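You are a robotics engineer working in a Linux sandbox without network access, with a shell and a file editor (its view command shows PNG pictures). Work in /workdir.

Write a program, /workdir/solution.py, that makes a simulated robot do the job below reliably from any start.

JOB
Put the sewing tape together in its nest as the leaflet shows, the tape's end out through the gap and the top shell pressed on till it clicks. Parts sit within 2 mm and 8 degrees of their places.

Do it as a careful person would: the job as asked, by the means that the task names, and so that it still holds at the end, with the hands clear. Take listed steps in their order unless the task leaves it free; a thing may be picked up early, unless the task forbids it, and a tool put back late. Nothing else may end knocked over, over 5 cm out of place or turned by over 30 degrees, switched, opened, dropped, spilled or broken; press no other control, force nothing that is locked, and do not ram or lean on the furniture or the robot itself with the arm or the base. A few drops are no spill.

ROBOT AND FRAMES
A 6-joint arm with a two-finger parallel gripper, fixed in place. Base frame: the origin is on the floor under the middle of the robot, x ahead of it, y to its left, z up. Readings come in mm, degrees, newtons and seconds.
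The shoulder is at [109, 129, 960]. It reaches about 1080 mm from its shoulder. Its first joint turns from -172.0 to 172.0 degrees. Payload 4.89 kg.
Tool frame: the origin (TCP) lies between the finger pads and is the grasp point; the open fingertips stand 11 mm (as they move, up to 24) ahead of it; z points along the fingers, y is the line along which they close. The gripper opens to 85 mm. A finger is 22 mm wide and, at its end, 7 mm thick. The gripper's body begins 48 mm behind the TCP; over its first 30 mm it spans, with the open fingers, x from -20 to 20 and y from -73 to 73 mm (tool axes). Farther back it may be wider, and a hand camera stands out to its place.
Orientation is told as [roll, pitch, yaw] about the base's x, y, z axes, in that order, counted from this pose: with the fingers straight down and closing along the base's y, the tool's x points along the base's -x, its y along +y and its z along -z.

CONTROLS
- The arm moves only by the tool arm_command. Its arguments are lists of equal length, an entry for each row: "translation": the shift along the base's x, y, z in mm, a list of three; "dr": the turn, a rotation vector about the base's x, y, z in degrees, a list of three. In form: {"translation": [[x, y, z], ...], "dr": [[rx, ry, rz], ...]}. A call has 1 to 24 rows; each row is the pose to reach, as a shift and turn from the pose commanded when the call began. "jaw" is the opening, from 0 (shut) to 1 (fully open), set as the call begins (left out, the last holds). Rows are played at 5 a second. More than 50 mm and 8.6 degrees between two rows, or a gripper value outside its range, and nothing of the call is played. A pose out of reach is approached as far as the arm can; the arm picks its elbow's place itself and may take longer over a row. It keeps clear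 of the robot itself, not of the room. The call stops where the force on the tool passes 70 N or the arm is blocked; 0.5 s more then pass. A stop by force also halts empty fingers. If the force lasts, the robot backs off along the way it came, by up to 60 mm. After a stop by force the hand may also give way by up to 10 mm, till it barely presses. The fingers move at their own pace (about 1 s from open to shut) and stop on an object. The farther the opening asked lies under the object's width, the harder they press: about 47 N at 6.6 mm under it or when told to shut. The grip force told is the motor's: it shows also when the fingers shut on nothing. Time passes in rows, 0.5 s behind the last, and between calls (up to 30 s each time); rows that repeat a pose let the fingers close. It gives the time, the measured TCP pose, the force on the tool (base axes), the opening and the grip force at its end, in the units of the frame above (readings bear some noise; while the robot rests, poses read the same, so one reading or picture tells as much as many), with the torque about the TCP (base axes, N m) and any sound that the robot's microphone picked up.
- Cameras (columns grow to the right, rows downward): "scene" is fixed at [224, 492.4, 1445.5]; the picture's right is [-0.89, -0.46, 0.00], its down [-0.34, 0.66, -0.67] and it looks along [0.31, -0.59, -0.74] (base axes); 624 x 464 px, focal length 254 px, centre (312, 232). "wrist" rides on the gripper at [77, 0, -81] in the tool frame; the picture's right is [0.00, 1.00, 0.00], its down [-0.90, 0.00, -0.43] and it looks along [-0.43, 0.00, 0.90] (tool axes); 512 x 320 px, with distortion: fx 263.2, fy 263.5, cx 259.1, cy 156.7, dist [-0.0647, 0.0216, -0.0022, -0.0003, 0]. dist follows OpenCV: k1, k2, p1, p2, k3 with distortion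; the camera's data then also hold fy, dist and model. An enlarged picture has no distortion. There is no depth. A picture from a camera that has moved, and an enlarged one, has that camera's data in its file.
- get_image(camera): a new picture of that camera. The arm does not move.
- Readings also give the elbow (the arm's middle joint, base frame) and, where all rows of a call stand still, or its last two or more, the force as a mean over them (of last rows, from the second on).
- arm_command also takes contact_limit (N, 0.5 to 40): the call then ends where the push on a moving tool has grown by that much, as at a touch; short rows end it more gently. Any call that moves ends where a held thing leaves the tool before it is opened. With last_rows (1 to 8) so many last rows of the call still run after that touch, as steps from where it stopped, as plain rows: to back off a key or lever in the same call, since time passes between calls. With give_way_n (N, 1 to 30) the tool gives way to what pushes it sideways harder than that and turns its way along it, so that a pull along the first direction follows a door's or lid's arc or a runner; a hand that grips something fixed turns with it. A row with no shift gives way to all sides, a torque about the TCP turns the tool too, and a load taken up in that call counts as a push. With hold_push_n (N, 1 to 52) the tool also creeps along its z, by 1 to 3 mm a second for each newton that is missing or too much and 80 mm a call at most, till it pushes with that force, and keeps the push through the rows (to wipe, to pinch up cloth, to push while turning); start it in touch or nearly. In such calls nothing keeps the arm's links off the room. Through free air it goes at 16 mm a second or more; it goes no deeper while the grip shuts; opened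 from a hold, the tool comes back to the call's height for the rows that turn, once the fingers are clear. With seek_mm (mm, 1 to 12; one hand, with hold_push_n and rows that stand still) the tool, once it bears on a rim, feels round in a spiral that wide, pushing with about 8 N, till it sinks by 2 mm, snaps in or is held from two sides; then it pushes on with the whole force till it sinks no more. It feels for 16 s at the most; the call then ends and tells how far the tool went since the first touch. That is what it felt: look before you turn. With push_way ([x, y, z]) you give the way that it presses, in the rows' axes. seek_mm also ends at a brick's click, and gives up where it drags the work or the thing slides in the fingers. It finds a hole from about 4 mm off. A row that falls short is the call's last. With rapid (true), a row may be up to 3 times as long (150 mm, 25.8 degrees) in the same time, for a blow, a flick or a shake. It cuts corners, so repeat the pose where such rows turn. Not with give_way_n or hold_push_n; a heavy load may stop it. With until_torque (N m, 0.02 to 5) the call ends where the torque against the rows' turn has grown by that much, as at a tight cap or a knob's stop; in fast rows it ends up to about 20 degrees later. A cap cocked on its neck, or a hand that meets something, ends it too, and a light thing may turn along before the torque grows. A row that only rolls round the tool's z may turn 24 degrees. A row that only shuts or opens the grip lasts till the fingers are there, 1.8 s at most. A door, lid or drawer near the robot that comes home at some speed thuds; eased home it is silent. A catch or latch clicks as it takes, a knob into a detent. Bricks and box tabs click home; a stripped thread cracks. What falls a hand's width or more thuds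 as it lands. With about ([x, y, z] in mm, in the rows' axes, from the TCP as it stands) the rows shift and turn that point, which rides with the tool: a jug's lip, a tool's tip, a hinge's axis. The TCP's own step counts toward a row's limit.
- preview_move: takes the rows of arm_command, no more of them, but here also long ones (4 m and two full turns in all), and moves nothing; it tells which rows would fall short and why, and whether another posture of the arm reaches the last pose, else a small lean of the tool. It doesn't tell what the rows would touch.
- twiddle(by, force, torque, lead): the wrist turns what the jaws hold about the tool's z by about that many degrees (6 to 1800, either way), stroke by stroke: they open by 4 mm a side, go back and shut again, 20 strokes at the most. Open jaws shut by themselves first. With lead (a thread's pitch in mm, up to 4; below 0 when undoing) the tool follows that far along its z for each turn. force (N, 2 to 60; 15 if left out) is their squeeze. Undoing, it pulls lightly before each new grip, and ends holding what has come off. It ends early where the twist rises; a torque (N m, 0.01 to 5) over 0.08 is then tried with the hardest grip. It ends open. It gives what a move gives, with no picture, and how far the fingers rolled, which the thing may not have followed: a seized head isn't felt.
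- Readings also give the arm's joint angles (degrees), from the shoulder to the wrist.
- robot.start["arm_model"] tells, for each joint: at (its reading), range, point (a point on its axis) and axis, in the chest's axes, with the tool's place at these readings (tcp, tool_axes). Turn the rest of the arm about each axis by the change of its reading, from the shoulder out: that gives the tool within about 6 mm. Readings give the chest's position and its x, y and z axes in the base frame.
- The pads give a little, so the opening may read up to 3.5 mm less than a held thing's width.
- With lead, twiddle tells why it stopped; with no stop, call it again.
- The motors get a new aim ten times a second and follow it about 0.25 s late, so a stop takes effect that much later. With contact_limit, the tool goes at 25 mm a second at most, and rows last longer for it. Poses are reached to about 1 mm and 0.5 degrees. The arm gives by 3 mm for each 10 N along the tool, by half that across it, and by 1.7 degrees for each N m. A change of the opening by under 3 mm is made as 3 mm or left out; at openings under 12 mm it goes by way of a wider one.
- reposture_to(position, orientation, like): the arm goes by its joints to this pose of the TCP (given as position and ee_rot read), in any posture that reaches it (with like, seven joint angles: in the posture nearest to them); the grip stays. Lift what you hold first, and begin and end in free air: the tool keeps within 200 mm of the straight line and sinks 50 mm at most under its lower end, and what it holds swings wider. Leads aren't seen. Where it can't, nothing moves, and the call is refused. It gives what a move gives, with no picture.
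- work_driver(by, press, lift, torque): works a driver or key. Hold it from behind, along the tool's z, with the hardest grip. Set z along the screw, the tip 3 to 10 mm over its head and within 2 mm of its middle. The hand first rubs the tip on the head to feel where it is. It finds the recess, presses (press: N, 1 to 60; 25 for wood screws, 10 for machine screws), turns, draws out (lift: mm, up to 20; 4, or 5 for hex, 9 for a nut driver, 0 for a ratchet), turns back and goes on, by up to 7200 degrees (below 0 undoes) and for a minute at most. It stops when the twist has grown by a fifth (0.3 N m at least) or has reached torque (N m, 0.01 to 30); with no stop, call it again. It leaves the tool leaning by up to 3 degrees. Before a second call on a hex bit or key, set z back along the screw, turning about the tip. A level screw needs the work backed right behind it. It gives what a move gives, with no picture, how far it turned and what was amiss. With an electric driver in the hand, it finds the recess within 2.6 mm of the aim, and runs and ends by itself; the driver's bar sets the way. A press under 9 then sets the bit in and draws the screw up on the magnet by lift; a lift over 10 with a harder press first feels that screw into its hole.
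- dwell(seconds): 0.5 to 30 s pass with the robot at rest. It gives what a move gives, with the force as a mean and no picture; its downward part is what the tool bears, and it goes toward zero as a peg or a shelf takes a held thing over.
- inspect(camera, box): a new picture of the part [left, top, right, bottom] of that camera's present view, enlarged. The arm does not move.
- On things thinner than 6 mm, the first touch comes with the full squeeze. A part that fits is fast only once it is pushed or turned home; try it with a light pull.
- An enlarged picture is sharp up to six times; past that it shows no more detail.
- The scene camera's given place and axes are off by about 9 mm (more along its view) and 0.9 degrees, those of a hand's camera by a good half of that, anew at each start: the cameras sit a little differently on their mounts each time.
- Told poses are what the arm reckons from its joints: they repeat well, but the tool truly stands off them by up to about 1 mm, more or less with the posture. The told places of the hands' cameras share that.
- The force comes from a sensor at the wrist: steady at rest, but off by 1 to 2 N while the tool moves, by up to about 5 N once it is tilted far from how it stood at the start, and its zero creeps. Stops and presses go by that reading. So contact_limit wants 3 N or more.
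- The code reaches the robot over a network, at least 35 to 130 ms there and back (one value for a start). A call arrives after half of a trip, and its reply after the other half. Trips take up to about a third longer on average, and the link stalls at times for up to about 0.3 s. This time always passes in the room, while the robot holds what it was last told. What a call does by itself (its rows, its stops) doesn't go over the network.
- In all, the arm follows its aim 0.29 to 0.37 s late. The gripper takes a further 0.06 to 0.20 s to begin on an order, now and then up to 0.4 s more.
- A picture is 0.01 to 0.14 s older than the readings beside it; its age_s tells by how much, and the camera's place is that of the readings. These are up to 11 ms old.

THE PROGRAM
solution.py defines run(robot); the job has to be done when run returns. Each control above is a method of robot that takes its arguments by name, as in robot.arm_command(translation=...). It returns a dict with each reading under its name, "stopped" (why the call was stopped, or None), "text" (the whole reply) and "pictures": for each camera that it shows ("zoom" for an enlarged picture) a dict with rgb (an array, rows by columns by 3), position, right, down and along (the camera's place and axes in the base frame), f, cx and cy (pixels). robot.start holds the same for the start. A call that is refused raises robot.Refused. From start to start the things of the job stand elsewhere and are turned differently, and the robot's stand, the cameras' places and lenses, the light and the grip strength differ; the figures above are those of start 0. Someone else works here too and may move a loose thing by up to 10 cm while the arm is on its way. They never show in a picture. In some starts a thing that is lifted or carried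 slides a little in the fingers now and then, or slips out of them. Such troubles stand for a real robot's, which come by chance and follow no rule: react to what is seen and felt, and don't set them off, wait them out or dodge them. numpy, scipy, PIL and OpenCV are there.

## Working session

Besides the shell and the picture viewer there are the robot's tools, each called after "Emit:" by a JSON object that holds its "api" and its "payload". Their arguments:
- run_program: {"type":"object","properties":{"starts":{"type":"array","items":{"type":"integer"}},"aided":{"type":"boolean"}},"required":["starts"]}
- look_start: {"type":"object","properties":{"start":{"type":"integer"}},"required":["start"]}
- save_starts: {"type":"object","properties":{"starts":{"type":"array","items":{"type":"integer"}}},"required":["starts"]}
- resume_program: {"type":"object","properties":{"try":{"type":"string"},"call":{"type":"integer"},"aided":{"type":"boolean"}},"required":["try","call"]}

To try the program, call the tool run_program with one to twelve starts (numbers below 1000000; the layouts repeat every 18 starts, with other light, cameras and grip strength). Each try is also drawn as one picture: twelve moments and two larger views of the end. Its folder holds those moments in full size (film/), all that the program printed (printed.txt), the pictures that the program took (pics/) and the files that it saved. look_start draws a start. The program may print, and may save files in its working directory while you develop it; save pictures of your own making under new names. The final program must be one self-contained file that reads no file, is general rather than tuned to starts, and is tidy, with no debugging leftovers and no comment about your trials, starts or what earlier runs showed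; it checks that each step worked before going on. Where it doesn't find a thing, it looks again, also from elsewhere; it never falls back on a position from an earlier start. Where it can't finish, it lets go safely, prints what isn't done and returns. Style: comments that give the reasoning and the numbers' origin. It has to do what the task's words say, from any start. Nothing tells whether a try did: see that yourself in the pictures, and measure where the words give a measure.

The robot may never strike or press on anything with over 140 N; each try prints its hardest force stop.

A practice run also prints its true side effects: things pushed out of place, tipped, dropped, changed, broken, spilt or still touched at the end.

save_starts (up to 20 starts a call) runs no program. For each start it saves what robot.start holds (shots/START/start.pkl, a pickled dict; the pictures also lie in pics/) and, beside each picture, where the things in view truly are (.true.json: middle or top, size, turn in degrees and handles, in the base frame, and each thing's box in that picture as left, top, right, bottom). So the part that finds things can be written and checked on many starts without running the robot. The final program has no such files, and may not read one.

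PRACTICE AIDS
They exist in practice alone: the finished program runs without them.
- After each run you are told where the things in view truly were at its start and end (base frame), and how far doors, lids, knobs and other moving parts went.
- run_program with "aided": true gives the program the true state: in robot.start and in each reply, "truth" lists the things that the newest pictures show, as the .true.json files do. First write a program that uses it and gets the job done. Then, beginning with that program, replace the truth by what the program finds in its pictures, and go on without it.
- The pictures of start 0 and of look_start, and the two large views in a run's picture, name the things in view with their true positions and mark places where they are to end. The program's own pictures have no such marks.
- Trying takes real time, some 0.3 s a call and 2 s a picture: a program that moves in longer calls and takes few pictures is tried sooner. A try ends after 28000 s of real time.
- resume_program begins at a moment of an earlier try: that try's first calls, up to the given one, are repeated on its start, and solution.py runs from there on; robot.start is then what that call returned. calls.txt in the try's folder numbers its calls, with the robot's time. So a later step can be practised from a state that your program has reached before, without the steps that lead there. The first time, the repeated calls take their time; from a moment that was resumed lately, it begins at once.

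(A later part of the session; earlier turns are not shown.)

```bash
cd /workdir && cat src/d_vision.py src/e_survey.py src/f_eye.py
```

```text
# ---------------------------------------------------------------- pictures

def smooth(image, sigma):
    return cv2.GaussianBlur(image, (0, 0), max(sigma, 0.3))


def sample(image, pixels):
    """The picture's values at an array of pixels; outside it they are NaN."""
    rows = pixels.reshape(len(pixels), -1, 2).astype(np.float32)
    values = cv2.remap(image, rows, None, cv2.INTER_LINEAR, borderValue=(np.nan,) * 3)
    return values.reshape(pixels.shape[:-1] + image.shape[2:])


def channel(rgb, colour):
    """One channel of a picture in which things of that colour are high. Ratios
    are used, so neither exposure nor shadows matter much."""
    red, green, blue = np.moveaxis(rgb + 12, -1, 0)
    if colour == 'red':
        return 3 * (red - (green + blue) / 2) / (red + green + blue)
    if colour == 'green':
        return 4 * (green - (red + blue) / 2) / (red + green + blue)
    return -np.log(red) if colour == 'dark' else np.log(red + green)


def linear_channel(rgb, colour):
    """The same in linear light, where the lens's blur does not shift an edge."""
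    red, green, blue = np.moveaxis(smooth((rgb / 255) ** 2.2, 0.9), -1, 0)
    return {'red': red - (green + blue) / 2, 'green': green - (red + blue) / 2,
            'dark': -red}.get(colour, red + green)


def camera_frame(picture):
    frame = pose(picture['position'])
    u, _, v = np.linalg.svd(np.array([picture[k] for k in ('right', 'down', 'along')], float).T)
    frame[:3, :3] = u @ v
    return frame


class View:
    """An enlarged picture of the hand camera. error is the camera's true pose in
    its told frame. The mask is NaN where something stands in front."""

    def __init__(self, picture, error):
        self.rgb = picture['rgb'].astype(np.float32)
        self.focal = picture['f']
        self.centre = np.array([picture['cx'], picture['cy']]) - 0.5
        self.told = camera_frame(picture)
        self.camera = self.told @ error
        self.mask = np.zeros(self.rgb.shape[:2], np.float32)

    def copy(self):
        other = copy.copy(self)
        other.mask = self.mask.copy()
        return other

    def project(self, points, camera=None):
        lens = np.array([[self.focal, 0, self.centre[0]], [0, self.focal, self.centre[1]], [0, 0, 1]])
        matrix = lens @ inverse(self.camera if camera is None else camera)[:3]
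        flat = np.asarray(points, float).reshape(1, -1, 3)
        pixels = cv2.perspectiveTransform(flat, matrix) if flat.size else np.zeros(0)
        return pixels.reshape(np.shape(points)[:-1] + (2,))

    def scale(self, point):
        """Pixels per mm at a point."""
        return self.focal / ((point - self.camera[:3, 3]) @ self.camera[:3, 2])

    def sight(self, point):
        """The direction in which the camera sees a point."""
        ray = point - self.camera[:3, 3]
        return ray / np.linalg.norm(ray)

    def hide(self, points):
        """Leave out what lies behind the convex hull of these points."""
        ahead = points[transform(inverse(self.camera), points)[:, 2] > 20]
        if len(ahead):
            cv2.fillConvexPoly(self.mask, cv2.convexHull(self.project(ahead).astype(np.int32)), np.nan)

    def channel(self, colour, blur=0.9):
        return channel(smooth(self.rgb, max(blur, 0.9)), colour) + self.mask

    def shows(self, points):
        return ~np.isnan(sample(self.mask, self.project(points)))

    def colours(self, points):
        return sample(self.rgb + self.mask[..., None], self.project(points))


# ---------------------------------------------------------------- outline fitting

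def visible_edge(view, outline, frame):
    """The outline's points that form the edge in this view (in the thing's
    frame), and the edge's normals in the picture."""
    sight = view.sight(frame[:3, 3]) @ frame[:3, :3]
    grazed = (np.abs(outline.normals @ sight) < 0.044) & (abs(sight[2]) < 0.5)
    shown = np.choose(outline.sides, [True, sight[2] < 0, sight[2] > 0, grazed])
    candidates, out = outline.points[shown], outline.normals[shown]
    pixels, foot = view.project(transform(frame, candidates)), candidates[:, 0]
    tangents = np.where(outline.sides[shown, None] == BESIDE, UP, np.cross(UP, out))
    along = view.project(transform(frame, foot + 0.1 * tangents)) - pixels[:, 0]
    outward = view.project(transform(frame, foot + 0.1 * out)) - pixels[:, 0]
    normals = along[:, ::-1] * (1, -1)
    normals *= np.sign((normals * outward).sum(1))[:, None]
    normals /= np.linalg.norm(normals, axis=1)[:, None] + 1e-12
    return candidates[np.arange(len(foot)), (pixels * normals[:, None]).sum(2).argmax(1)], normals


def contrast(image, colour, pixels, across):
    """How strongly an edge shows at these pixels. Bare wire shows as a bright
    ridge, and white things can be shaded darker than the ground."""
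    inner, outer = sample(image, pixels - across), sample(image, pixels + across)
    if colour == 'wire':
        return np.maximum(sample(image, pixels) - np.maximum(inner, outer), 0)
    return np.maximum(inner - outer, 0.6 * (outer - inner)) if colour == 'white' else inner - outer


def scorer(view, outline, point, blur):
    """A function that tells how well, from 0 to 1, an outline near a point fits the
    picture at each of many shifts of a pose. blur (mm) matches the shifts' spacing."""
    scale = view.scale(point)
    image = view.channel(outline.colour, 0.4 * blur * scale)

    def scores(frame, shifts):
        points, normals = visible_edge(view, outline, frame)
        pixels = view.project(transform(frame, points) + shifts[:, None]).astype(np.float32)
        across = (normals * max(blur * scale, 1.5)).astype(np.float32)
        steps = contrast(image, outline.colour, pixels, across)
        seen = np.maximum(np.isfinite(steps).sum(1), 0.6 * len(points))
        return np.tanh(np.nan_to_num(steps) / 0.2).sum(1) / seen
    return scores


def search(views, outline, frames, shifts, blur):
    """The best of several poses at the best of many shifts, and its score."""
    scorers = [scorer(view, outline, frames[0][:3, 3], blur) for view in views]
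    table = np.array([np.mean([scores(frame, shifts) for scores in scorers], 0) for frame in frames])
    row, column = np.unravel_index(table.argmax(), table.shape)
    return shifted(frames[row], shifts[column]), float(table.max())


def find_edges(view, outline, frame, reach):
    """Look across the outline, up to reach mm each way, for the sharpest edge.
    Returns the outline's points, the edge's pixels and normals, and how many
    points were in sight."""
    points, normals = visible_edge(view, outline, frame)
    pixels, scale = view.project(transform(frame, points)), view.scale(frame[:3, 3])
    wire = outline.colour == 'wire'
    # The spring's coils lie under a millimetre apart in a picture.
    width = max((min(reach, 0.35) if wire else reach) * scale, 2.0)
    offsets = np.arange(-width, width + 0.01, 0.25)
    lines = pixels[:, None] + offsets[:, None] * normals[:, None]
    across = normals[:, None] * (0.4 * scale if wire else 1.0)
    strength = steps = contrast(view.channel(outline.colour), outline.colour, lines, across)
    if reach < 1 and not wire:
        steps = contrast(linear_channel(view.rgb, outline.colour), outline.colour, lines, across)
    seen = np.isfinite(strength).all(1)
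    best = np.nan_to_num(steps).argmax(1)
    good = seen & (best > 0) & (best < len(offsets) - 1) & (strength[np.arange(len(best)), best] > 0.025)
    return points[good], (pixels + offsets[best, None] * normals)[good], normals[good], seen.sum()


def misfit(view, edges, frame, camera=None):
    """How far (mm) the found edges lie outside the outline at this pose."""
    points, pixels, normals, _ = edges
    offsets = pixels - view.project(transform(frame, points), camera)
    return (offsets * normals).sum(1) / view.scale(frame[:3, 3])


def fit(views, outline, frame, leeway, axes=np.eye(3)):
    """Refine a pose so that the outline lies on the edges of all views.

    leeway tells how far (mm, degrees) the pose may plausibly move along and
    about the axes. Blur makes things look a little fatter or thinner, so an even
    margin is fitted too. Returns the pose and the share of the outline that
    matches in the worst view."""
    leeway = np.r_[leeway, 0.08]

    def moved(x):
        change = x * leeway
        return shifted(turned_about(frame, frame[:3, 3], axes @ change[3:6]), axes @ change[:3])

    def errors(x):
        return [misfit(view, e, moved(x)) - x[6] * leeway[6] for view, e in zip(views, edges)]

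    def cost(x):
        scaled = np.concatenate(errors(x)) / 0.1
        return np.r_[np.sign(scaled) * np.sqrt(np.log1p(scaled ** 2)), 1.5 * x]

    x = np.zeros(7)
    for reach in (1.2, 0.7, 0.45):
        edges = [find_edges(view, outline, moved(x), reach) for view in views]
        x = least_squares(cost, x, method='lm').x
    # A quarter of the spring's wire is always behind other coils or lost in glare.
    near, most = (0.13, 0.75) if outline.colour == 'wire' else (0.22, 1.0)
    shares = [np.sum(np.abs(error) < near) / max(e[3], 24) for error, e in zip(errors(x), edges)]
    return moved(x), float(min(min(shares) / most, 1.0))


# ---------------------------------------------------------------- recognising a part

# Matches of an outline: bare ground gives under 0.2, a part in plain view over 0.7,
# and one that is half hidden, deep in shadow or in another attitude about 0.5.
TRACE, FAINT, FAIR, SURE = 0.28, 0.38, 0.55, 0.68
match_of = itemgetter(1)    # of a recognised pose


def match_in(view, outline, frame):
    """How much of an outline shows in one view. Views from different places disagree
    by the arm's own error, so the pose may give a little."""
    return fit([view], outline, frame, (1, 1, 1, 1, 1, 0))[1]


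def turns_of(outline, frame):
    """The turns about its axis to try for a thing: only the spring's coils need several."""
    return [frame @ spin(angle) for angle in (range(0, 360, 60) if outline.colour == 'wire' else (0,))]


def attitudes(part, slants, point):
    """Poses of a part at these slants, in all directions, resting on a point."""
    frames = []
    for angle in slants:
        for yaw in range(0, 360, 15 if angle % 180 else 360):
            frame = spin(yaw) @ pitch(angle)
            foot = np.r_[part.middle(frame)[:2], transform(frame, part.surface())[:, 2].min()]
            frames.append(shifted(frame, point - foot))
    return frames


def recognise(views, outline, frames, reach, rises, leeway, depth=8.0):
    """Search round the poses, by reach mm sideways and within depth of several rises along
    the line of sight, then fit with this leeway in degrees. Returns the pose and the match
    from 0 to 1: the share of the outline that is there, less if its edges are faint."""
    step = float(np.clip(np.abs(outline.points[..., :2]).max() / 14, 0.35, 1.5))
    ray = views[0].sight(frames[0][:3, 3])
    ray = ray / ray[2]
    shifts = np.vstack([level_shifts(reach, step) + ray * rise for rise in rises])
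    frame, _ = search(views[:1], outline.thinned(3), frames, shifts, step)
    doubt = step
    if outline.colour == 'wire' and slant(frame) > 45:
        # Coils seen edgeways fit only at the exact heading, and hardly tell where they end.
        frames = [turned_about(each, frame[:3, 3], UP * yaw)
                  for each in turns_of(outline, frame) for yaw in range(-12, 13, 3)]
        frame, doubt = search(views[:1], outline, frames, level_shifts(3.5, 0.25), 0.3)[0], 8 * step
    rises = np.arange(-depth, depth + 0.1, 0.8)
    shifts = np.vstack([level_shifts(doubt, step / 2) + ray * rise for rise in rises])
    frame, _ = search(views, outline, turns_of(outline, frame), shifts, max(step / 2, 0.35))
    frame, share = fit(views, outline, frame, (2, 2, depth / 2, *leeway))
    if len(views) > 1:
        share = min(match_in(view, outline, frame) for view in views)
    _, score = search(views, outline, [frame], np.zeros((1, 3)), 0.35)
    return frame, share * min(score / 0.25, 1.0)


def key_angle(view, part, frame):
    """The turn of a keyed part about its axis, from the mark that it carries: the
    lower shell's eyelet, the spool's yellow tape, the top shell's white print.
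    Returns the turned pose, or None if the mark does not show."""
    radii, height, half_width, offset = {LOWER: ((28.5, 34), 5.8, 7, 180),
                                         SPOOL: ((24, 30), 9.3, 2, 0),
                                         TOP: ((12.5, 23), 15.8, 44, 180)}[part]
    angles = np.arange(0, 360, 0.5)
    points = transform(frame, direction(angles)[:, None] * np.arange(*radii, 0.25)[:, None] + UP * height)
    red, green, blue = np.moveaxis(view.rgb + 12, -1, 0)
    if part is LOWER:
        image = view.channel('red') > 0.3
    elif part is SPOOL:
        image = np.minimum(red, green) > 1.25 * blue
    else:
        # Bright strokes, under 2.5 mm wide, on a red ground.
        wider = np.ones((int(2.5 * view.scale(frame[:3, 3])) | 1,) * 2)
        image = ((cv2.morphologyEx(smooth(np.log(green), 0.7), cv2.MORPH_TOPHAT, wider) > 0.3)
                 & (cv2.morphologyEx(channel(view.rgb, 'red'), cv2.MORPH_CLOSE, wider) > 0.2))
    marks = np.nan_to_num(sample(image + view.mask, view.project(points))).mean(1)
    offsets = wrap(angles[None] - angles[:, None])
    middle = ((np.abs(offsets) <= half_width) @ marks).argmax()
    inside = np.abs(offsets[middle]) <= half_width + 5
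    total = np.cumsum(marks[inside][np.argsort(offsets[middle][inside])])
    if total[-1] < 0.25 * half_width:
        return None
    # Midway between the mark's two ends, so that uneven letters do not matter.
    ends = np.interp(np.array([0.04, 0.96]) * total[-1], total, np.sort(offsets[middle][inside]))
    return frame @ spin(angles[middle] + ends.mean() + 0.25 + offset)


def coil_end(views, frame):
    """The drum's pose, turned over if need be. Its outline is the same both ways up, but
    only its top shows the coil, at least 1.8 times as bright as the rim."""
    def facing(view):
        return -view.sight(frame[:3, 3]) @ frame[:3, 2]

    view = max(views, key=lambda each: abs(facing(each)))
    rays, face = direction(np.arange(0, 360, 10.0))[:, None], UP * DRUM.height * (facing(view) > 0)
    coil, edge = (sample(view.channel('bright'), view.project(transform(frame, rays * radii[:, None] + face)))
                  for radii in (np.arange(5.2, 7.8, 0.1), np.arange(8.7, 9.3, 0.1)))
    shows = np.mean(coil.max(1) - edge.min(1) > np.log(1.35)) > 0.4
    return frame if shows == (facing(view) > 0) else frame @ pose(UP * DRUM.height) @ pitch(180)


# ---------------------------------------------------------------- finding things on the bench

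MAP_STEP = 2.0
MAP_XS, MAP_YS = np.arange(200, 1300, MAP_STEP), np.arange(-350, 750, MAP_STEP)


def bench_map(views, height):
    """The views joined to one picture from above, taken as lying at this height.
    Returns the points that it shows and their colours."""
    points = grid(MAP_XS, MAP_YS, height)
    colours = np.full(points.shape, np.nan, np.float32)
    best = np.full(points.shape[:2], np.inf)
    for view in views:
        seen = view.colours(points)
        off_centre = np.abs(view.project(points) * 2 / view.mask.shape[::-1] - 1).max(-1)
        better = (off_centre < best) & np.isfinite(seen[..., 0])
        colours[better], best[better] = seen[better], off_centre[better]
    return points, colours + 8


def find_leaflet(views, height):
    """The leaflet's pose, or None. Its lower edge is the only step from the bench to
    white paper that is 420 mm long."""
    points, colours = bench_map(views, height)
    light = np.log(colours.sum(-1))
    usual, half = np.nanmedian(light), LEAFLET_WIDTH / 2 / MAP_STEP
    along = np.abs(np.arange(-half - 20, half + 21))
    kernel = np.where(along <= half, 1, -1)[None] / (2 * half)
    middle, offsets = points.mean((0, 1)), level_shifts(600, MAP_STEP).reshape(601, 601, 3)
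    best, leaflet = 0.3, None
    for yaw in range(0, 360, 2):
        turned = transform(pose(middle) @ spin(yaw), offsets)
        image = sample(light, (turned - points[0, 0])[..., :2] / MAP_STEP)
        paper, ground = np.roll(image, -2, 0), np.roll(image, 2, 0)
        steps = np.tanh(np.nan_to_num(np.minimum(paper - ground, paper - usual)).clip(0) / 0.3)
        scores = smooth(cv2.filter2D(cv2.dilate(steps, np.ones((3, 1))), -1, kernel), 1.5)
        if scores.max() > best:
            best, foot = scores.max(), turned.reshape(-1, 3)[scores.argmax()]
            leaflet = pose(foot) @ spin(yaw) @ pose(turn=(LEAFLET_SLOPE, 0, 0))
    return leaflet


def find_nest(views, height):
    """The nest's pose, from its four dark blue arcs, or None."""
    kernels = {}
    for yaw in range(0, 360, 5):
        cells = np.round(transform(spin(yaw), NEST_ARC_TOPS) / MAP_STEP).astype(int) + 20
        kernel = np.zeros((41, 41), np.float32)
        kernel[cells[:, 1], cells[:, 0]] = 1
        kernels[yaw] = kernel / kernel.sum() - 1 / kernel.size
    best, nest, wider = 0.35, None, np.ones((9, 9))
    for view in views:
        points, colours = bench_map([view], height + PLATE_HEIGHT + 3)
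        x, y, width, length = cv2.boundingRect(np.isfinite(colours[..., 0]).astype(np.uint8))
        if min(width, length) < 41:
            continue
        points, colours = points[y:y + length, x:x + width], colours[y:y + length, x:x + width]
        red, _, blue = np.moveaxis(np.log(np.nan_to_num(colours, nan=100)), -1, 0)
        arcs = np.tanh(np.minimum(cv2.morphologyEx(blue - red, cv2.MORPH_TOPHAT, wider),
                                  cv2.morphologyEx(red, cv2.MORPH_BLACKHAT, wider)) / 0.3)
        for yaw, kernel in kernels.items():
            scores = cv2.filter2D(arcs, -1, kernel)
            if scores.max() > best:
                best, nest = scores.max(), pose(points.reshape(-1, 3)[scores.argmax()] - 3 * UP) @ spin(yaw)
    return nest


def find_wood(views, height, nest):
    """Points on the tops of the wooden things. The one next to the nest is the board
    with the ring's peg, 12 mm thick; others are racks with tools up to 125 mm high."""
    points, colours = bench_map(views, height + PLATE_HEIGHT / 2)
    red, green, blue = np.moveaxis(colours / np.nanmedian(colours, (0, 1)), -1, 0)
    wood = ((red > 1.5 * blue) & (green > 1.25 * blue)).astype(np.uint8)
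    contours, _ = cv2.findContours(cv2.morphologyEx(wood, cv2.MORPH_OPEN, np.ones((5, 5))),
                                   cv2.RETR_EXTERNAL, cv2.CHAIN_APPROX_SIMPLE)
    patches = []
    for hull in map(cv2.convexHull, contours):
        if cv2.contourArea(hull) * MAP_STEP ** 2 > 1500:
            inside = cv2.fillConvexPoly(np.zeros_like(wood), hull, 1) > 0
            patches.append(points[::2, ::2][inside[::2, ::2]] * (1, 1, 0))
    patches.sort(key=lambda patch: np.hypot(*(patch.mean(0) - nest[:3, 3])[:2]))
    return np.vstack([np.zeros((0, 3))] + [patch + UP * (height + (125 if rank else PLATE_HEIGHT))
                                           for rank, patch in enumerate(patches)])


def sightings(views, part, height):
    """Places where the views show something like a part, as (score, position, line of
    sight). Each view is searched in cells within which the part's outline looks alike."""
    step = float(np.clip(part.radius / 8, 0.7, 2.0))
    shifts = level_shifts(32, step)
    outlines = (part.outline, FAR_MARKS[part]) if part in FAR_MARKS else (part.outline,)
    side = int(np.sqrt(len(shifts)))
    centres = grid(MAP_XS[::30], MAP_YS[::30], height).reshape(-1, 3)
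    found = []
    for view in views:
        size = np.array(view.mask.shape[::-1])
        cells = centres[(np.abs(view.project(centres) - size / 2) < size / 2 + 40).all(1)]
        scorers = [scorer(view, outline.thinned(3), cells.mean(0), step) for outline in outlines]
        for centre in cells:
            table = np.mean([scores(pose(centre), shifts) for scores in scorers], 0).reshape(side, side)
            peaks = np.flatnonzero((table == cv2.dilate(table, np.ones((7, 7)))) & (table > 0.12))
            found += [(table.flat[peak], centre + shifts[peak], view.sight(centre + shifts[peak]))
                      for peak in peaks]
    return found


def specks(view, height):
    """Places where anything small stands out from the plain bench, whatever its attitude,
    as (score, position). Long edges, as of a patch of sun, also show 24 mm farther on."""
    points, scale = grid(MAP_XS, MAP_YS, height), view.focal / (view.camera[2, 3] - height)
    light = channel(smooth(view.rgb, 0.9), 'bright')
    detail = smooth(np.nan_to_num(np.abs(light - smooth(light, 2 * scale)) + view.mask), 3 * scale)
    table = np.nan_to_num(sample(detail, view.project(points)))
    scores = table - cv2.dilate(table, cv2.circle(np.zeros((25, 25), np.uint8), (12, 12), 12, 1))
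    peaks = (table == cv2.dilate(table, np.ones((9, 9)))) & (scores > 0.02)
    return list(zip(scores[peaks], points[peaks]))


# ---------------------------------------------------------------- the hand camera

class Eye:
    """The hand camera. error is its true pose in the frame that is told of it."""

    def __init__(self, robot, arm):
        self.robot, self.arm = robot, arm
        self.lens = robot.start['pictures']['wrist']
        self.mounts = [inverse(arm.tool) @ camera_frame(self.lens)]
        self.error = np.eye(4)
        self.doubt = 7.0    # how far the fingers may be from where a picture should show them

    @property
    def mount(self):
        """The camera's true pose in the tool frame; readings are averaged."""
        last = self.mounts[-1]
        changes = [inverse(last) @ m for m in self.mounts[1:] or self.mounts]
        mean = pose(np.mean([c[:3, 3] for c in changes], 0),
                    np.mean([rotation_vector(c) for c in changes], 0))
        return last @ mean @ self.error

    def zoom(self, point, size):
        """An enlarged view, about size mm high, round a point."""
        arm, lens = self.arm, self.lens
        arm.rest()
        x, y, depth = transform(inverse(arm.tool @ self.mount), point)
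        radius2 = (x * x + y * y) / depth ** 2
        focal = lens['f'] * (1 + lens['dist'][0] * radius2 + lens['dist'][1] * radius2 ** 2)
        full = np.array(lens['rgb'].shape[1::-1]) / 2
        # Past six times an enlargement shows nothing more.
        half = full * np.clip(size / 2 * focal / depth / full[1], 1 / 6, 1)
        middle = np.clip(np.array([x, y]) / depth * focal + (lens['cx'], lens['cy']), half, 2 * full - half)
        box = [int(round(edge)) for edge in np.r_[middle - half, middle + half]]
        picture = self.robot.inspect(camera='wrist', box=box)['pictures']['zoom']
        self.mounts.append(inverse(arm.tool) @ camera_frame(picture))
        view = View(picture, self.error)
        fingers = hand_boxes(arm.gap)[:6] + np.array([[-self.doubt], [self.doubt]])
        for corners in transform(arm.tool, box_corners(fingers)):
            view.hide(corners)
        return view

    def in_hand(self, point, size):
        """A view for measuring from the tool, free of the noise in the readings."""
        view = self.zoom(point, size)
        view.camera = self.arm.tool @ self.mount
        return view

    def pose_for(self, point, yaw, lean, distance, ray=11.5):
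        """The tool pose at which the camera sees the point from this distance, on
        a ray that is ray degrees off the tool's z: above the fingers in the picture."""
        tool = tool_pose(yaw, lean)
        sight = self.mount[:3, 3] + distance * transform(pitch(-ray), UP)
        return shifted(tool, point - transform(tool, sight))

    def calibrate(self, views, frames, top):
        """Find the camera's error and the nest's pose from views at several yaws.
        Turning shows the camera's level offset; the plate's height (top), which
        was felt, gives the rest. Returns the nest's pose and the misfit in mm."""
        edges = [find_edges(v, NEST_OUTLINE, f, 0.6) for v, f in zip(views, frames)]
        start = pose(np.r_[frames[-1][:2, 3], top]) @ spin(heading(frames[-1][:3, 0]))

        def nest(x):
            return shifted(start @ spin(x[8]), (x[6], x[7], 0))

        def errors(x):
            error = pose(x[:3], x[3:6])
            misses = [misfit(v, e, nest(x), v.told @ error) for v, e in zip(views, edges)]
            return np.concatenate(misses) - x[9]

        # The unknowns: the camera's shift and turn, the nest's level shift and turn, and the
        # blur's margin. The mount is known to be off by about 5 mm and half a degree.
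        x = least_squares(lambda x: np.r_[errors(x), x[:3] / 25, x[3:6] / 2.5], np.zeros(10),
                          loss='soft_l1', f_scale=0.3).x
        self.error, self.doubt = pose(x[:3], x[3:6]), 0.7
        return nest(x), float(np.median(np.abs(errors(x))))
```

```bash
cd /workdir && cat src/g_bench.py src/h_finder.py
```

```text
# ---------------------------------------------------------------- getting about on the bench

def clearance(tool, gap, obstacles):
    """The least distance from the hand to points on the tops of other things.
    Points under the hand's lowest corner are passed over."""
    boxes = hand_boxes(gap)
    lowest = transform(tool, box_corners(boxes))[..., 2].min()
    points = transform(inverse(tool), obstacles[obstacles[:, 2] > lowest - 0.2])
    points = points[(np.abs(points[:, :2]) < 125).all(1)][:, None]
    outside = np.maximum(np.maximum(boxes[:, 0] - points, points - boxes[:, 1]), 0)
    return float(np.sqrt((outside ** 2).sum(2).min(initial=1e4)))


class Bench:
    """What is known of the bench: where things are and what is in the way."""

    def __init__(self):
        self.height = 730.0     # a usual bench; it is measured at the nest
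        self.nest = None
        self.leaflet = np.zeros((0, 3))     # points on its face
        self.wood = np.zeros((0, 3))
        self.places = {}        # the last known pose of each part
        self.seated = []

    def points(self, part):
        return transform(self.places[part], part.surface())

    def other_parts(self, without=None):
        return [self.points(part) for part in self.places if part is not without]

    def surface(self, without=None):
        """Points on the tops of all known things."""
        nest = [] if self.nest is None else [transform(self.nest, NEST_SURFACE)]
        return np.vstack([self.leaflet, self.wood] + nest + self.other_parts(without))

    def tall_things(self):
        return np.vstack([self.leaflet, self.wood[self.wood[:, 2] > self.height + 2 * PLATE_HEIGHT]])

    def stack_top(self):
        """The height of the highest point that a part has to pass on its way in."""
        return self.nest[2, 3] + max([3.9] + [part.seat + part.height for part in self.seated])

    def safe_height(self):
        """The height that clears all low things; before the survey, the leaflet too."""
        if self.nest is None:
            return self.height + 280
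        tops = [points[:, 2].max() for points in self.other_parts()]
        return max([self.height + 30, self.stack_top()] + tops) + 8

    def at_seat(self, part, frame):
        """Whether a pose is as near to the part's seat as the hand lets go of it."""
        return np.linalg.norm(frame[:3, 3] - self.nest[:3, 3] - UP * part.seat) < 4.5

    def loose(self):
        return [part for part in self.places if part not in self.seated]

    def gap(self, part, frame):
        """The level distance from the nearest point of a part to the origin of a frame."""
        return np.hypot(*(self.points(part) - frame[:3, 3]).T[:2]).min()


class Traveller:
    """Takes the hand, and what it holds, from place to place."""

    def __init__(self, robot):
        self.arm = Arm(robot)
        self.eye = Eye(robot, self.arm)
        self.bench = Bench()
        self.held = None        # the part in the hand
        self.hold = None        # its pose in the tool frame

    def lowest(self, tool, gap=None):
        """The height of the lowest point of the hand and of what it holds."""
        points = box_corners(hand_boxes(self.arm.gap if gap is None else gap)).reshape(-1, 3)
        if self.held:
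            points = np.vstack([points, transform(self.hold, self.held.surface())])
        return transform(tool, points)[:, 2].min()

    def turn_to(self, tool):
        """By how many degrees the hand has to turn to reach this pose."""
        return np.linalg.norm(yaw_and_lean(tool) - yaw_and_lean(self.arm.tool))

    def check_grip(self, stopped=None):
        """Fingers that have lost their part stop pressing, or shut altogether."""
        if self.held and (self.arm.squeeze < 3 or self.arm.gap < 2 or 'left the tool' in (stopped or '')):
            part, self.held = self.held, None
            self.bench.places[part] = pose(np.r_[(self.arm.tool @ self.hold)[:2, 3], self.bench.height])
            raise Trouble(f'the {part.name} slipped out of the fingers')

    def check(self, stopped):
        self.check_grip(stopped)
        if stopped:
            raise Trouble(f'the arm stopped: {stopped}')

    def travel(self, goal):
        """Go up, across at a height that clears the bench's things, and down."""
        def raised(tool):
            return shifted(tool, UP * max(0.0, height - self.lowest(tool)))

        obstacles = self.bench.tall_things()
        for height in self.bench.safe_height() + np.arange(0, 300, 25):
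            start, end = raised(self.arm.aim), raised(goal)
            across = [raised(tool) for tool in route(start, end, 16 if self.held else 35)]
            if all(clearance(tool, self.arm.gap, obstacles) > 8 for tool in across):
                break
        self.check(self.arm.play(path(self.arm.aim, start, 15) + across + path(end, goal, 15) + [goal]))

    def lower(self, depth, limit=TOUCH, step=1.0):
        """Go straight down by depth or until the force has grown by limit; tells which."""
        stopped = self.arm.feel(-UP * depth, limit, step)
        self.check_grip(stopped)
        return bool(stopped)

    def retreat(self, shift):
        """Back off from a thing. As the last touch of the fingers goes, the arm may take
        that for a lost part and stop once on its way."""
        goal = shifted(self.arm.aim, shift)
        if self.arm.move(goal, 4.0):
            self.check(self.arm.move(goal, 4.0))

    def aim_camera(self, point, distance, yaws=None, ray=11.5, lean=11.5):
        """Bring the camera before a point, as near to the wished distance and lean as
        reach and room allow. Where lean and ray are equal, it looks straight down."""
        now = yaw_and_lean(self.arm.tool)[0]
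        yaws = now + np.arange(-180, 180, 15) if yaws is None else yaws
        options = [(abs(yaw - now) / 200 + abs(other - lean) / 8 + extra / 30, yaw, other, distance + extra)
                   for yaw in yaws for other in (11.5, 0, 22, -12, 33, -24, 44) for extra in (0, 35, 80, 160)]
        obstacles = self.bench.surface()
        for _, *option in sorted(options):
            tool = self.eye.pose_for(point, *option, ray)
            # There must also be room to set the fingers to any opening.
            if (reachable(tool) and self.lowest(tool, 0) > self.bench.height + 30
                    and min(clearance(tool, gap, obstacles) for gap in (0, FULL_OPENING)) > 8):
                return self.travel(tool)
        raise Trouble('there is no place to look from')

    def look(self, point, size, distance=150.0, **wishes):
        self.aim_camera(point, distance, **wishes)
        return self.eye.zoom(point, size)

    def feel_height(self, tool, gap, expected, doubt):
        """The height at which the fingertips, set to this opening over a level place
        (the tool's yaw and x, y), first touch something."""
        arm = self.arm
        if abs(arm.gap - gap) > 2:
            self.check(arm.shift(UP * max(0.0, expected + doubt + 12 - self.lowest(arm.aim))))
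            arm.grip(gap)
        start = shifted(tool, UP * (expected + doubt + fingertip(gap) - tool[2, 3]))
        if apart(start, arm.aim) < 20 and self.turn_to(start) < 20:
            self.check(arm.move(start))
        else:
            self.travel(start)
        self.lower(2 * doubt, step=min(doubt / 8, 2.0))
        return arm.tool[2, 3] - fingertip(arm.gap)


# ---------------------------------------------------------------- finding the nest and the parts

UPRIGHT = 6.0       # degrees: a smaller slant is within the error of a picture
COCKED = 40.0       # degrees: the most that a part slants by when it has caught on an edge
WORK_AREA = 400.0   # round the nest; farther off stand other jobs' things, which are not surveyed


class Finder(Traveller):
    """Surveys the bench, calibrates the camera and measures where the parts are."""

    def __init__(self, robot):
        super().__init__(robot)
        self.overview = []      # the views of the latest survey

    def survey(self, y, distance, near=430, far=1140):
        """Picture a strip of the bench in rows, each of three enlarged views side by side.
        The camera is on the far side of the hand, as far round as the last joint goes:
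        that way the arm holds it straight over most of the bench."""
        size, views = 0.49 * distance, []
        for x in np.arange(near, far, 0.73 * size):
            point = np.array([x, y, self.bench.height])
            try:
                self.aim_camera(point, distance, [148 + heading((640, y))])
            except Trouble:
                continue
            views += [self.eye.zoom(point + side * 0.95 * size * self.arm.tool[:3, 1], size)
                      for side in (-1, 0, 1)]
        return views

    def without_leaflet(self, views):
        """The leaflet shows the nest and the parts too, so it is left out."""
        views = [view.copy() for view in views]
        for view in views:
            view.hide(self.bench.leaflet)
        return views

    def learn_leaflet(self):
        """Find the leaflet in the survey, with the camera as it is now known."""
        for view in self.overview:
            view.camera = view.told @ self.eye.error
        face = find_leaflet(self.overview, self.bench.height)
        if face is not None:
            self.bench.leaflet = transform(face, LEAFLET_FACE)
        return self.without_leaflet(self.overview)

    def explore(self):
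        """Survey the bench from high above, find the nest and calibrate on it."""
        bench = self.bench
        for y in (200, 0, 400, 200):
            self.overview += self.survey(y, 390)
            views = self.learn_leaflet()
            bench.nest = find_nest(views, bench.height)
            if bench.nest is None:
                continue
            bench.wood = find_wood(views, bench.height, bench.nest)
            try:
                self.calibrate()
            except Trouble as trouble:
                print(f'{trouble}; looking for the nest again')
                continue
            bench.wood = find_wood(self.learn_leaflet(), bench.height, bench.nest)
            return
        raise GiveUp('the nest was not found')

    def calibrate(self):
        """Measure the camera's error and the nest's pose from four sides."""
        bench, views, frames = self.bench, [], []
        # Half of the views are from above, half are aslant like those of a held part.
        above, aslant = dict(distance=200.0), dict(distance=160.0, ray=32, lean=0)
        for yaw, wishes in ((140, aslant), (80, dict(distance=260.0)), (-40, aslant), (-100, above),
                            (-130, aslant), (0, above), (50, aslant), (150, above)):
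            view = self.look(bench.nest[:3, 3], 110, yaws=yaw + np.array([0, -15, 15, -30, 30]), **wishes)
            frame, match = recognise([view], NEST_OUTLINE, [bench.nest], 24, (-12, 0, 12), (1, 1, 5))
            if match > 0.6:
                views.append(view)
                frames.append(frame)
            if len(views) == 4:
                break
        else:
            raise Trouble('the nest does not show')
        bench.nest, _ = self.eye.calibrate(views, frames, np.mean([f[2, 3] for f in frames]))
        top = self.feel_plate()
        bench.nest, miss = self.eye.calibrate(views, frames, top)
        if miss > 0.4:
            raise Trouble('the views of the nest do not agree')
        bench.height = top - PLATE_HEIGHT
        self.overview += views

    def feel_plate(self):
        """The height of the nest's plate. A part may lie on it, so it is felt in several
        places until the two lowest agree."""
        heights = []
        for x, y in ((10, 0), (-12, 0), (0, 42), (0, -42), (38, 0)):
            place = tool_pose(heading(self.bench.nest[:3, 1]), 0, transform(self.bench.nest, (x, y, 0)))
            heights = sorted(heights + [self.feel_height(place, 0, self.bench.nest[2, 3], 24)])
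            self.arm.shift(UP * 24)
            if len(heights) > 1 and heights[1] - heights[0] < 1.0:
                return np.mean(heights[:2])
        raise Trouble('the nest\'s plate was not felt')

    def by_outline(self, part, views):
        """Places, as (score, position), where the views show something like the upright part.
        Those where a view may show some other known thing score lower."""
        bench, tall = self.bench, self.bench.tall_things()
        others = np.vstack([tall, tall * (1, 1, 0) + UP * bench.height, transform(bench.nest, NEST_FITTINGS)]
                           + bench.other_parts(part))
        found = sightings(self.without_leaflet(views), part, bench.height + PLATE_HEIGHT / 2)
        return [(score - 0.5 * (np.linalg.norm(np.cross(others - position, ray), axis=1).min() < 2), position)
                for score, position, ray in sorted(found, key=first_item, reverse=True)[:400]]

    def by_contrast(self, part, views):
        """Places, as (score, position), where something unknown lies on the bench."""
        bench, found = self.bench, []
        board = bench.wood[bench.wood[:, 2] < bench.height + 2 * PLATE_HEIGHT]
        for view in self.without_leaflet(views):
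            for top in [transform(bench.nest, NEST_SURFACE), board] + bench.other_parts(part):
                body = np.vstack([top, top * (1, 1, 0) + UP * bench.height])
                view.hide(np.vstack([body + margin for margin in level_shifts(3, 6)]))
            found += specks(view, bench.height + part.radius)
        return found

    def candidates(self, part, views, count):
        """The likeliest places of a part in these views, upright or fallen. Places far
        from the nest come last."""
        def best(found, number):
            places = [(score, pose(position)) for score, position in found]
            ranked = [(max(apart(place, nest) - 250, 0) / 1000 - score, place)
                      for score, place in places if apart(place, nest) < WORK_AREA]
            chosen = []
            for _, place in sorted(ranked, key=first_item):
                if len(chosen) < number and all(apart(place, other) > 12 for other in chosen):
                    chosen.append(place)
            return chosen

        nest = self.bench.nest
        upright = best(self.by_outline(part, views), count)
        yield from upright[:1]
        yield from best(self.by_contrast(part, views), 2)
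        yield from upright[1:]

    def guesses(self, part):
        """Places to look for a part: where it was last, round there as far as someone
        may have moved it (100 mm), then all over the bench, in ever finer pictures."""
        bench = self.bench
        last = bench.places.get(part)
        if last is None:
            yield from self.candidates(part, self.overview, 4)
        else:
            x, y = last[:2, 3]
            yield last
            in_seat = pose((x, y, bench.nest[2, 3] + part.seat))
            if bench.at_seat(part, last):       # it may have fallen over there
                yield pose((x, y, bench.height))
            elif bench.at_seat(part, in_seat):
                yield in_seat
            yield from self.candidates(part, self.survey(y, 270, x - 100, x + 110), 5)
            # A part that has tumbled among other things shows only from close by.
            for shift in np.vstack([level_shifts(12, 24), level_shifts(32, 32)]):
                yield pose(shift + (x, y, bench.height))
        middle = bench.nest[1, 3]
        self.overview = self.survey(middle, 390)
        yield from self.candidates(part, self.overview, 6)
        for side in (0, -230, 100):     # the leaflet stands on the left
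            yield from self.candidates(part, self.survey(middle + side, 240), 6)

    def identify(self, part, guess):
        """Look closely where a part may be. Returns the view and the part's pose, or None.
        A part that does not seem to stand upright is also looked at aslant. One that was left
        in its seat can only be cocked; less of it has to show, as its height is felt next."""
        bench, outline, level = self.bench, part.outline, levelled(guess)
        in_nest, at_seat = apart(guess, bench.nest) < TOP.radius, bench.at_seat(part, guess)
        if part is TOP and BUTTON in bench.seated and in_nest:
            outline = TOP_WALL      # the button fills its hole there; its print still tells it
        point = np.r_[guess[:2, 3], bench.height + PLATE_HEIGHT * in_nest]
        middle, size = np.r_[point[:2], max(part.middle(guess)[2], point[2])], part.span + 30
        upright, fallen = attitudes(part, (0,), point), attitudes(part, (12, 25) + part.tumbles, point)
        cocked = [turned_about(level, middle, angle * direction(yaw))
                  for angle in (6, 12, 18) for yaw in range(0, 360, 15)]
        views = [self.look(middle, size)]
        frame, match = recognise(views, outline, [level], 3, (0,), (0.3, 0.3, 0), 0.8)
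        if part is SPRING and at_seat and match > TRACE:    # only its height tells how it sits there
            return views[0], frame
        frame, match = max(recognise(views, outline, upright, 18, (0, 12, 24), (0.3, 0.3, 0)),
                           (frame, match), key=match_of)
        if match < SURE:
            other, other_match = (recognise(views, outline, cocked, 3, (0,), (5, 5, 0), 2.4) if at_seat
                                  else recognise(views, outline, fallen, 18, (0, 16), (5, 5, 0)))
            if max(match, other_match) < (TRACE if at_seat else FAINT):
                return None
            self.arm.grip(FULL_OPENING)     # the slanting view goes between the fingers
            # Of a drum or a spring on its side, one of the ends has to show.
            yaws = heading(other[:3, 2]) + np.array([0, 30, -30, 180, 150, -150])
            views.append(self.look(part.middle(frame if match > other_match else other), size,
                                   yaws=yaws if part in (DRUM, SPRING) else None, ray=32, lean=0))
            from_above = match
            frame, match = recognise(views, outline, [frame], 2, (0,), (1, 1, 0))
            # From above, a part that slants the opposite way looks nearly the same.
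            opposite = turned_about(other, part.middle(other), 180 * views[0].sight(part.middle(other)))
            other, other_match = max((recognise(views, outline, [each], 2, (0,), (8, 8, 0))
                                      for each in (other, opposite)), key=match_of)
            if other_match > match + 0.1:
                frame, match = other, other_match
            # Aslant, a part's foot is often hidden, and from above these parts cannot be mistaken.
            if (part.wide or part is SPRING) and slant(frame) < UPRIGHT:
                match = max(match, from_above)
        # The drum's rim and bore can pass for the button or the spring.
        twin = part is not DRUM and DRUM in bench.loose() and apart(frame, bench.places[DRUM]) < 5
        sunk = max(bench.height - transform(frame, part.surface())[:, 2].min(), 0.0)
        # Nothing else is green like the ring or coiled like the spring.
        unmistakable = part in (RING, SPRING) or at_seat and bench.at_seat(part, frame)
        if match < (FAINT if unmistakable else FAIR) or twin or sunk > 6:
            return None
        # The distance is what a picture tells least well, and nothing lies deeper than the bench.
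        ray = views[0].sight(frame[:3, 3])
        frame = shifted(frame, ray * sunk / ray[2])
        if part is SPRING and UPRIGHT < slant(frame) < 15:      # its sloping coils feign that much
            frame = pose(part.middle(frame) - UP * part.waist)
        elif part is DRUM:
            frame = coil_end(views, frame)
        elif part.keyed:
            frame = key_angle(views[0], part, frame)
        return None if frame is None else (views[0], frame)

    def find(self, part):
        """Find a part and note its pose. Returns the view that shows it from above."""
        for guess in self.guesses(part):
            try:
                found = self.identify(part, guess)
            except Trouble:
                continue
            if found:
                view, frame = found
                self.bench.places[part] = frame
                return view
        raise GiveUp(f'the {part.name} is nowhere to be seen')

    def confirm(self, part, first):
        """Look at a part again from where the tool is now. The first view fixed a ray on which
        it lies; this one tells where along that ray, and that it is still there. Returns
        whether the part rests flat on the bench or on the nest's plate."""
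        bench, outline = self.bench, part.outline
        frame, leeway = bench.places[part], 3
        if slant(frame) < UPRIGHT:
            frame, leeway = levelled(frame), 0.01
        view = self.eye.in_hand(part.middle(frame), part.span)
        ray = first.sight(frame[:3, 3])
        shifts = np.vstack([level_shifts(1, 0.5) + ray * depth for depth in np.arange(-8, 8.1, 0.4)])
        frame, _ = search([first, view], outline, turns_of(outline, frame), shifts, 0.4)
        frame, _ = fit([first, view], outline, frame, (2, 2, 3, leeway, leeway, 0))
        if match_in(view, outline, frame) < TRACE:
            raise Trouble(f'the {part.name} is no longer where it was')
        foot = transform(frame, part.surface())[:, 2].min()
        support, doubt = min(bench.height, bench.nest[2, 3], key=lambda height: abs(height - foot)), 2.5
        # Views that differ little tell the height poorly, but a part on its own must lie on the bench.
        if np.hypot(*(bench.surface(without=part) - frame[:3, 3]).T[:2]).min() > part.radius + 3:
            support, doubt = bench.height, PLATE_HEIGHT - 2.5
        supported = abs(support - foot) < doubt and not UPRIGHT < slant(frame) < COCKED
        bench.places[part] = shifted(frame, UP * (support - foot) * supported)
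        return supported
```

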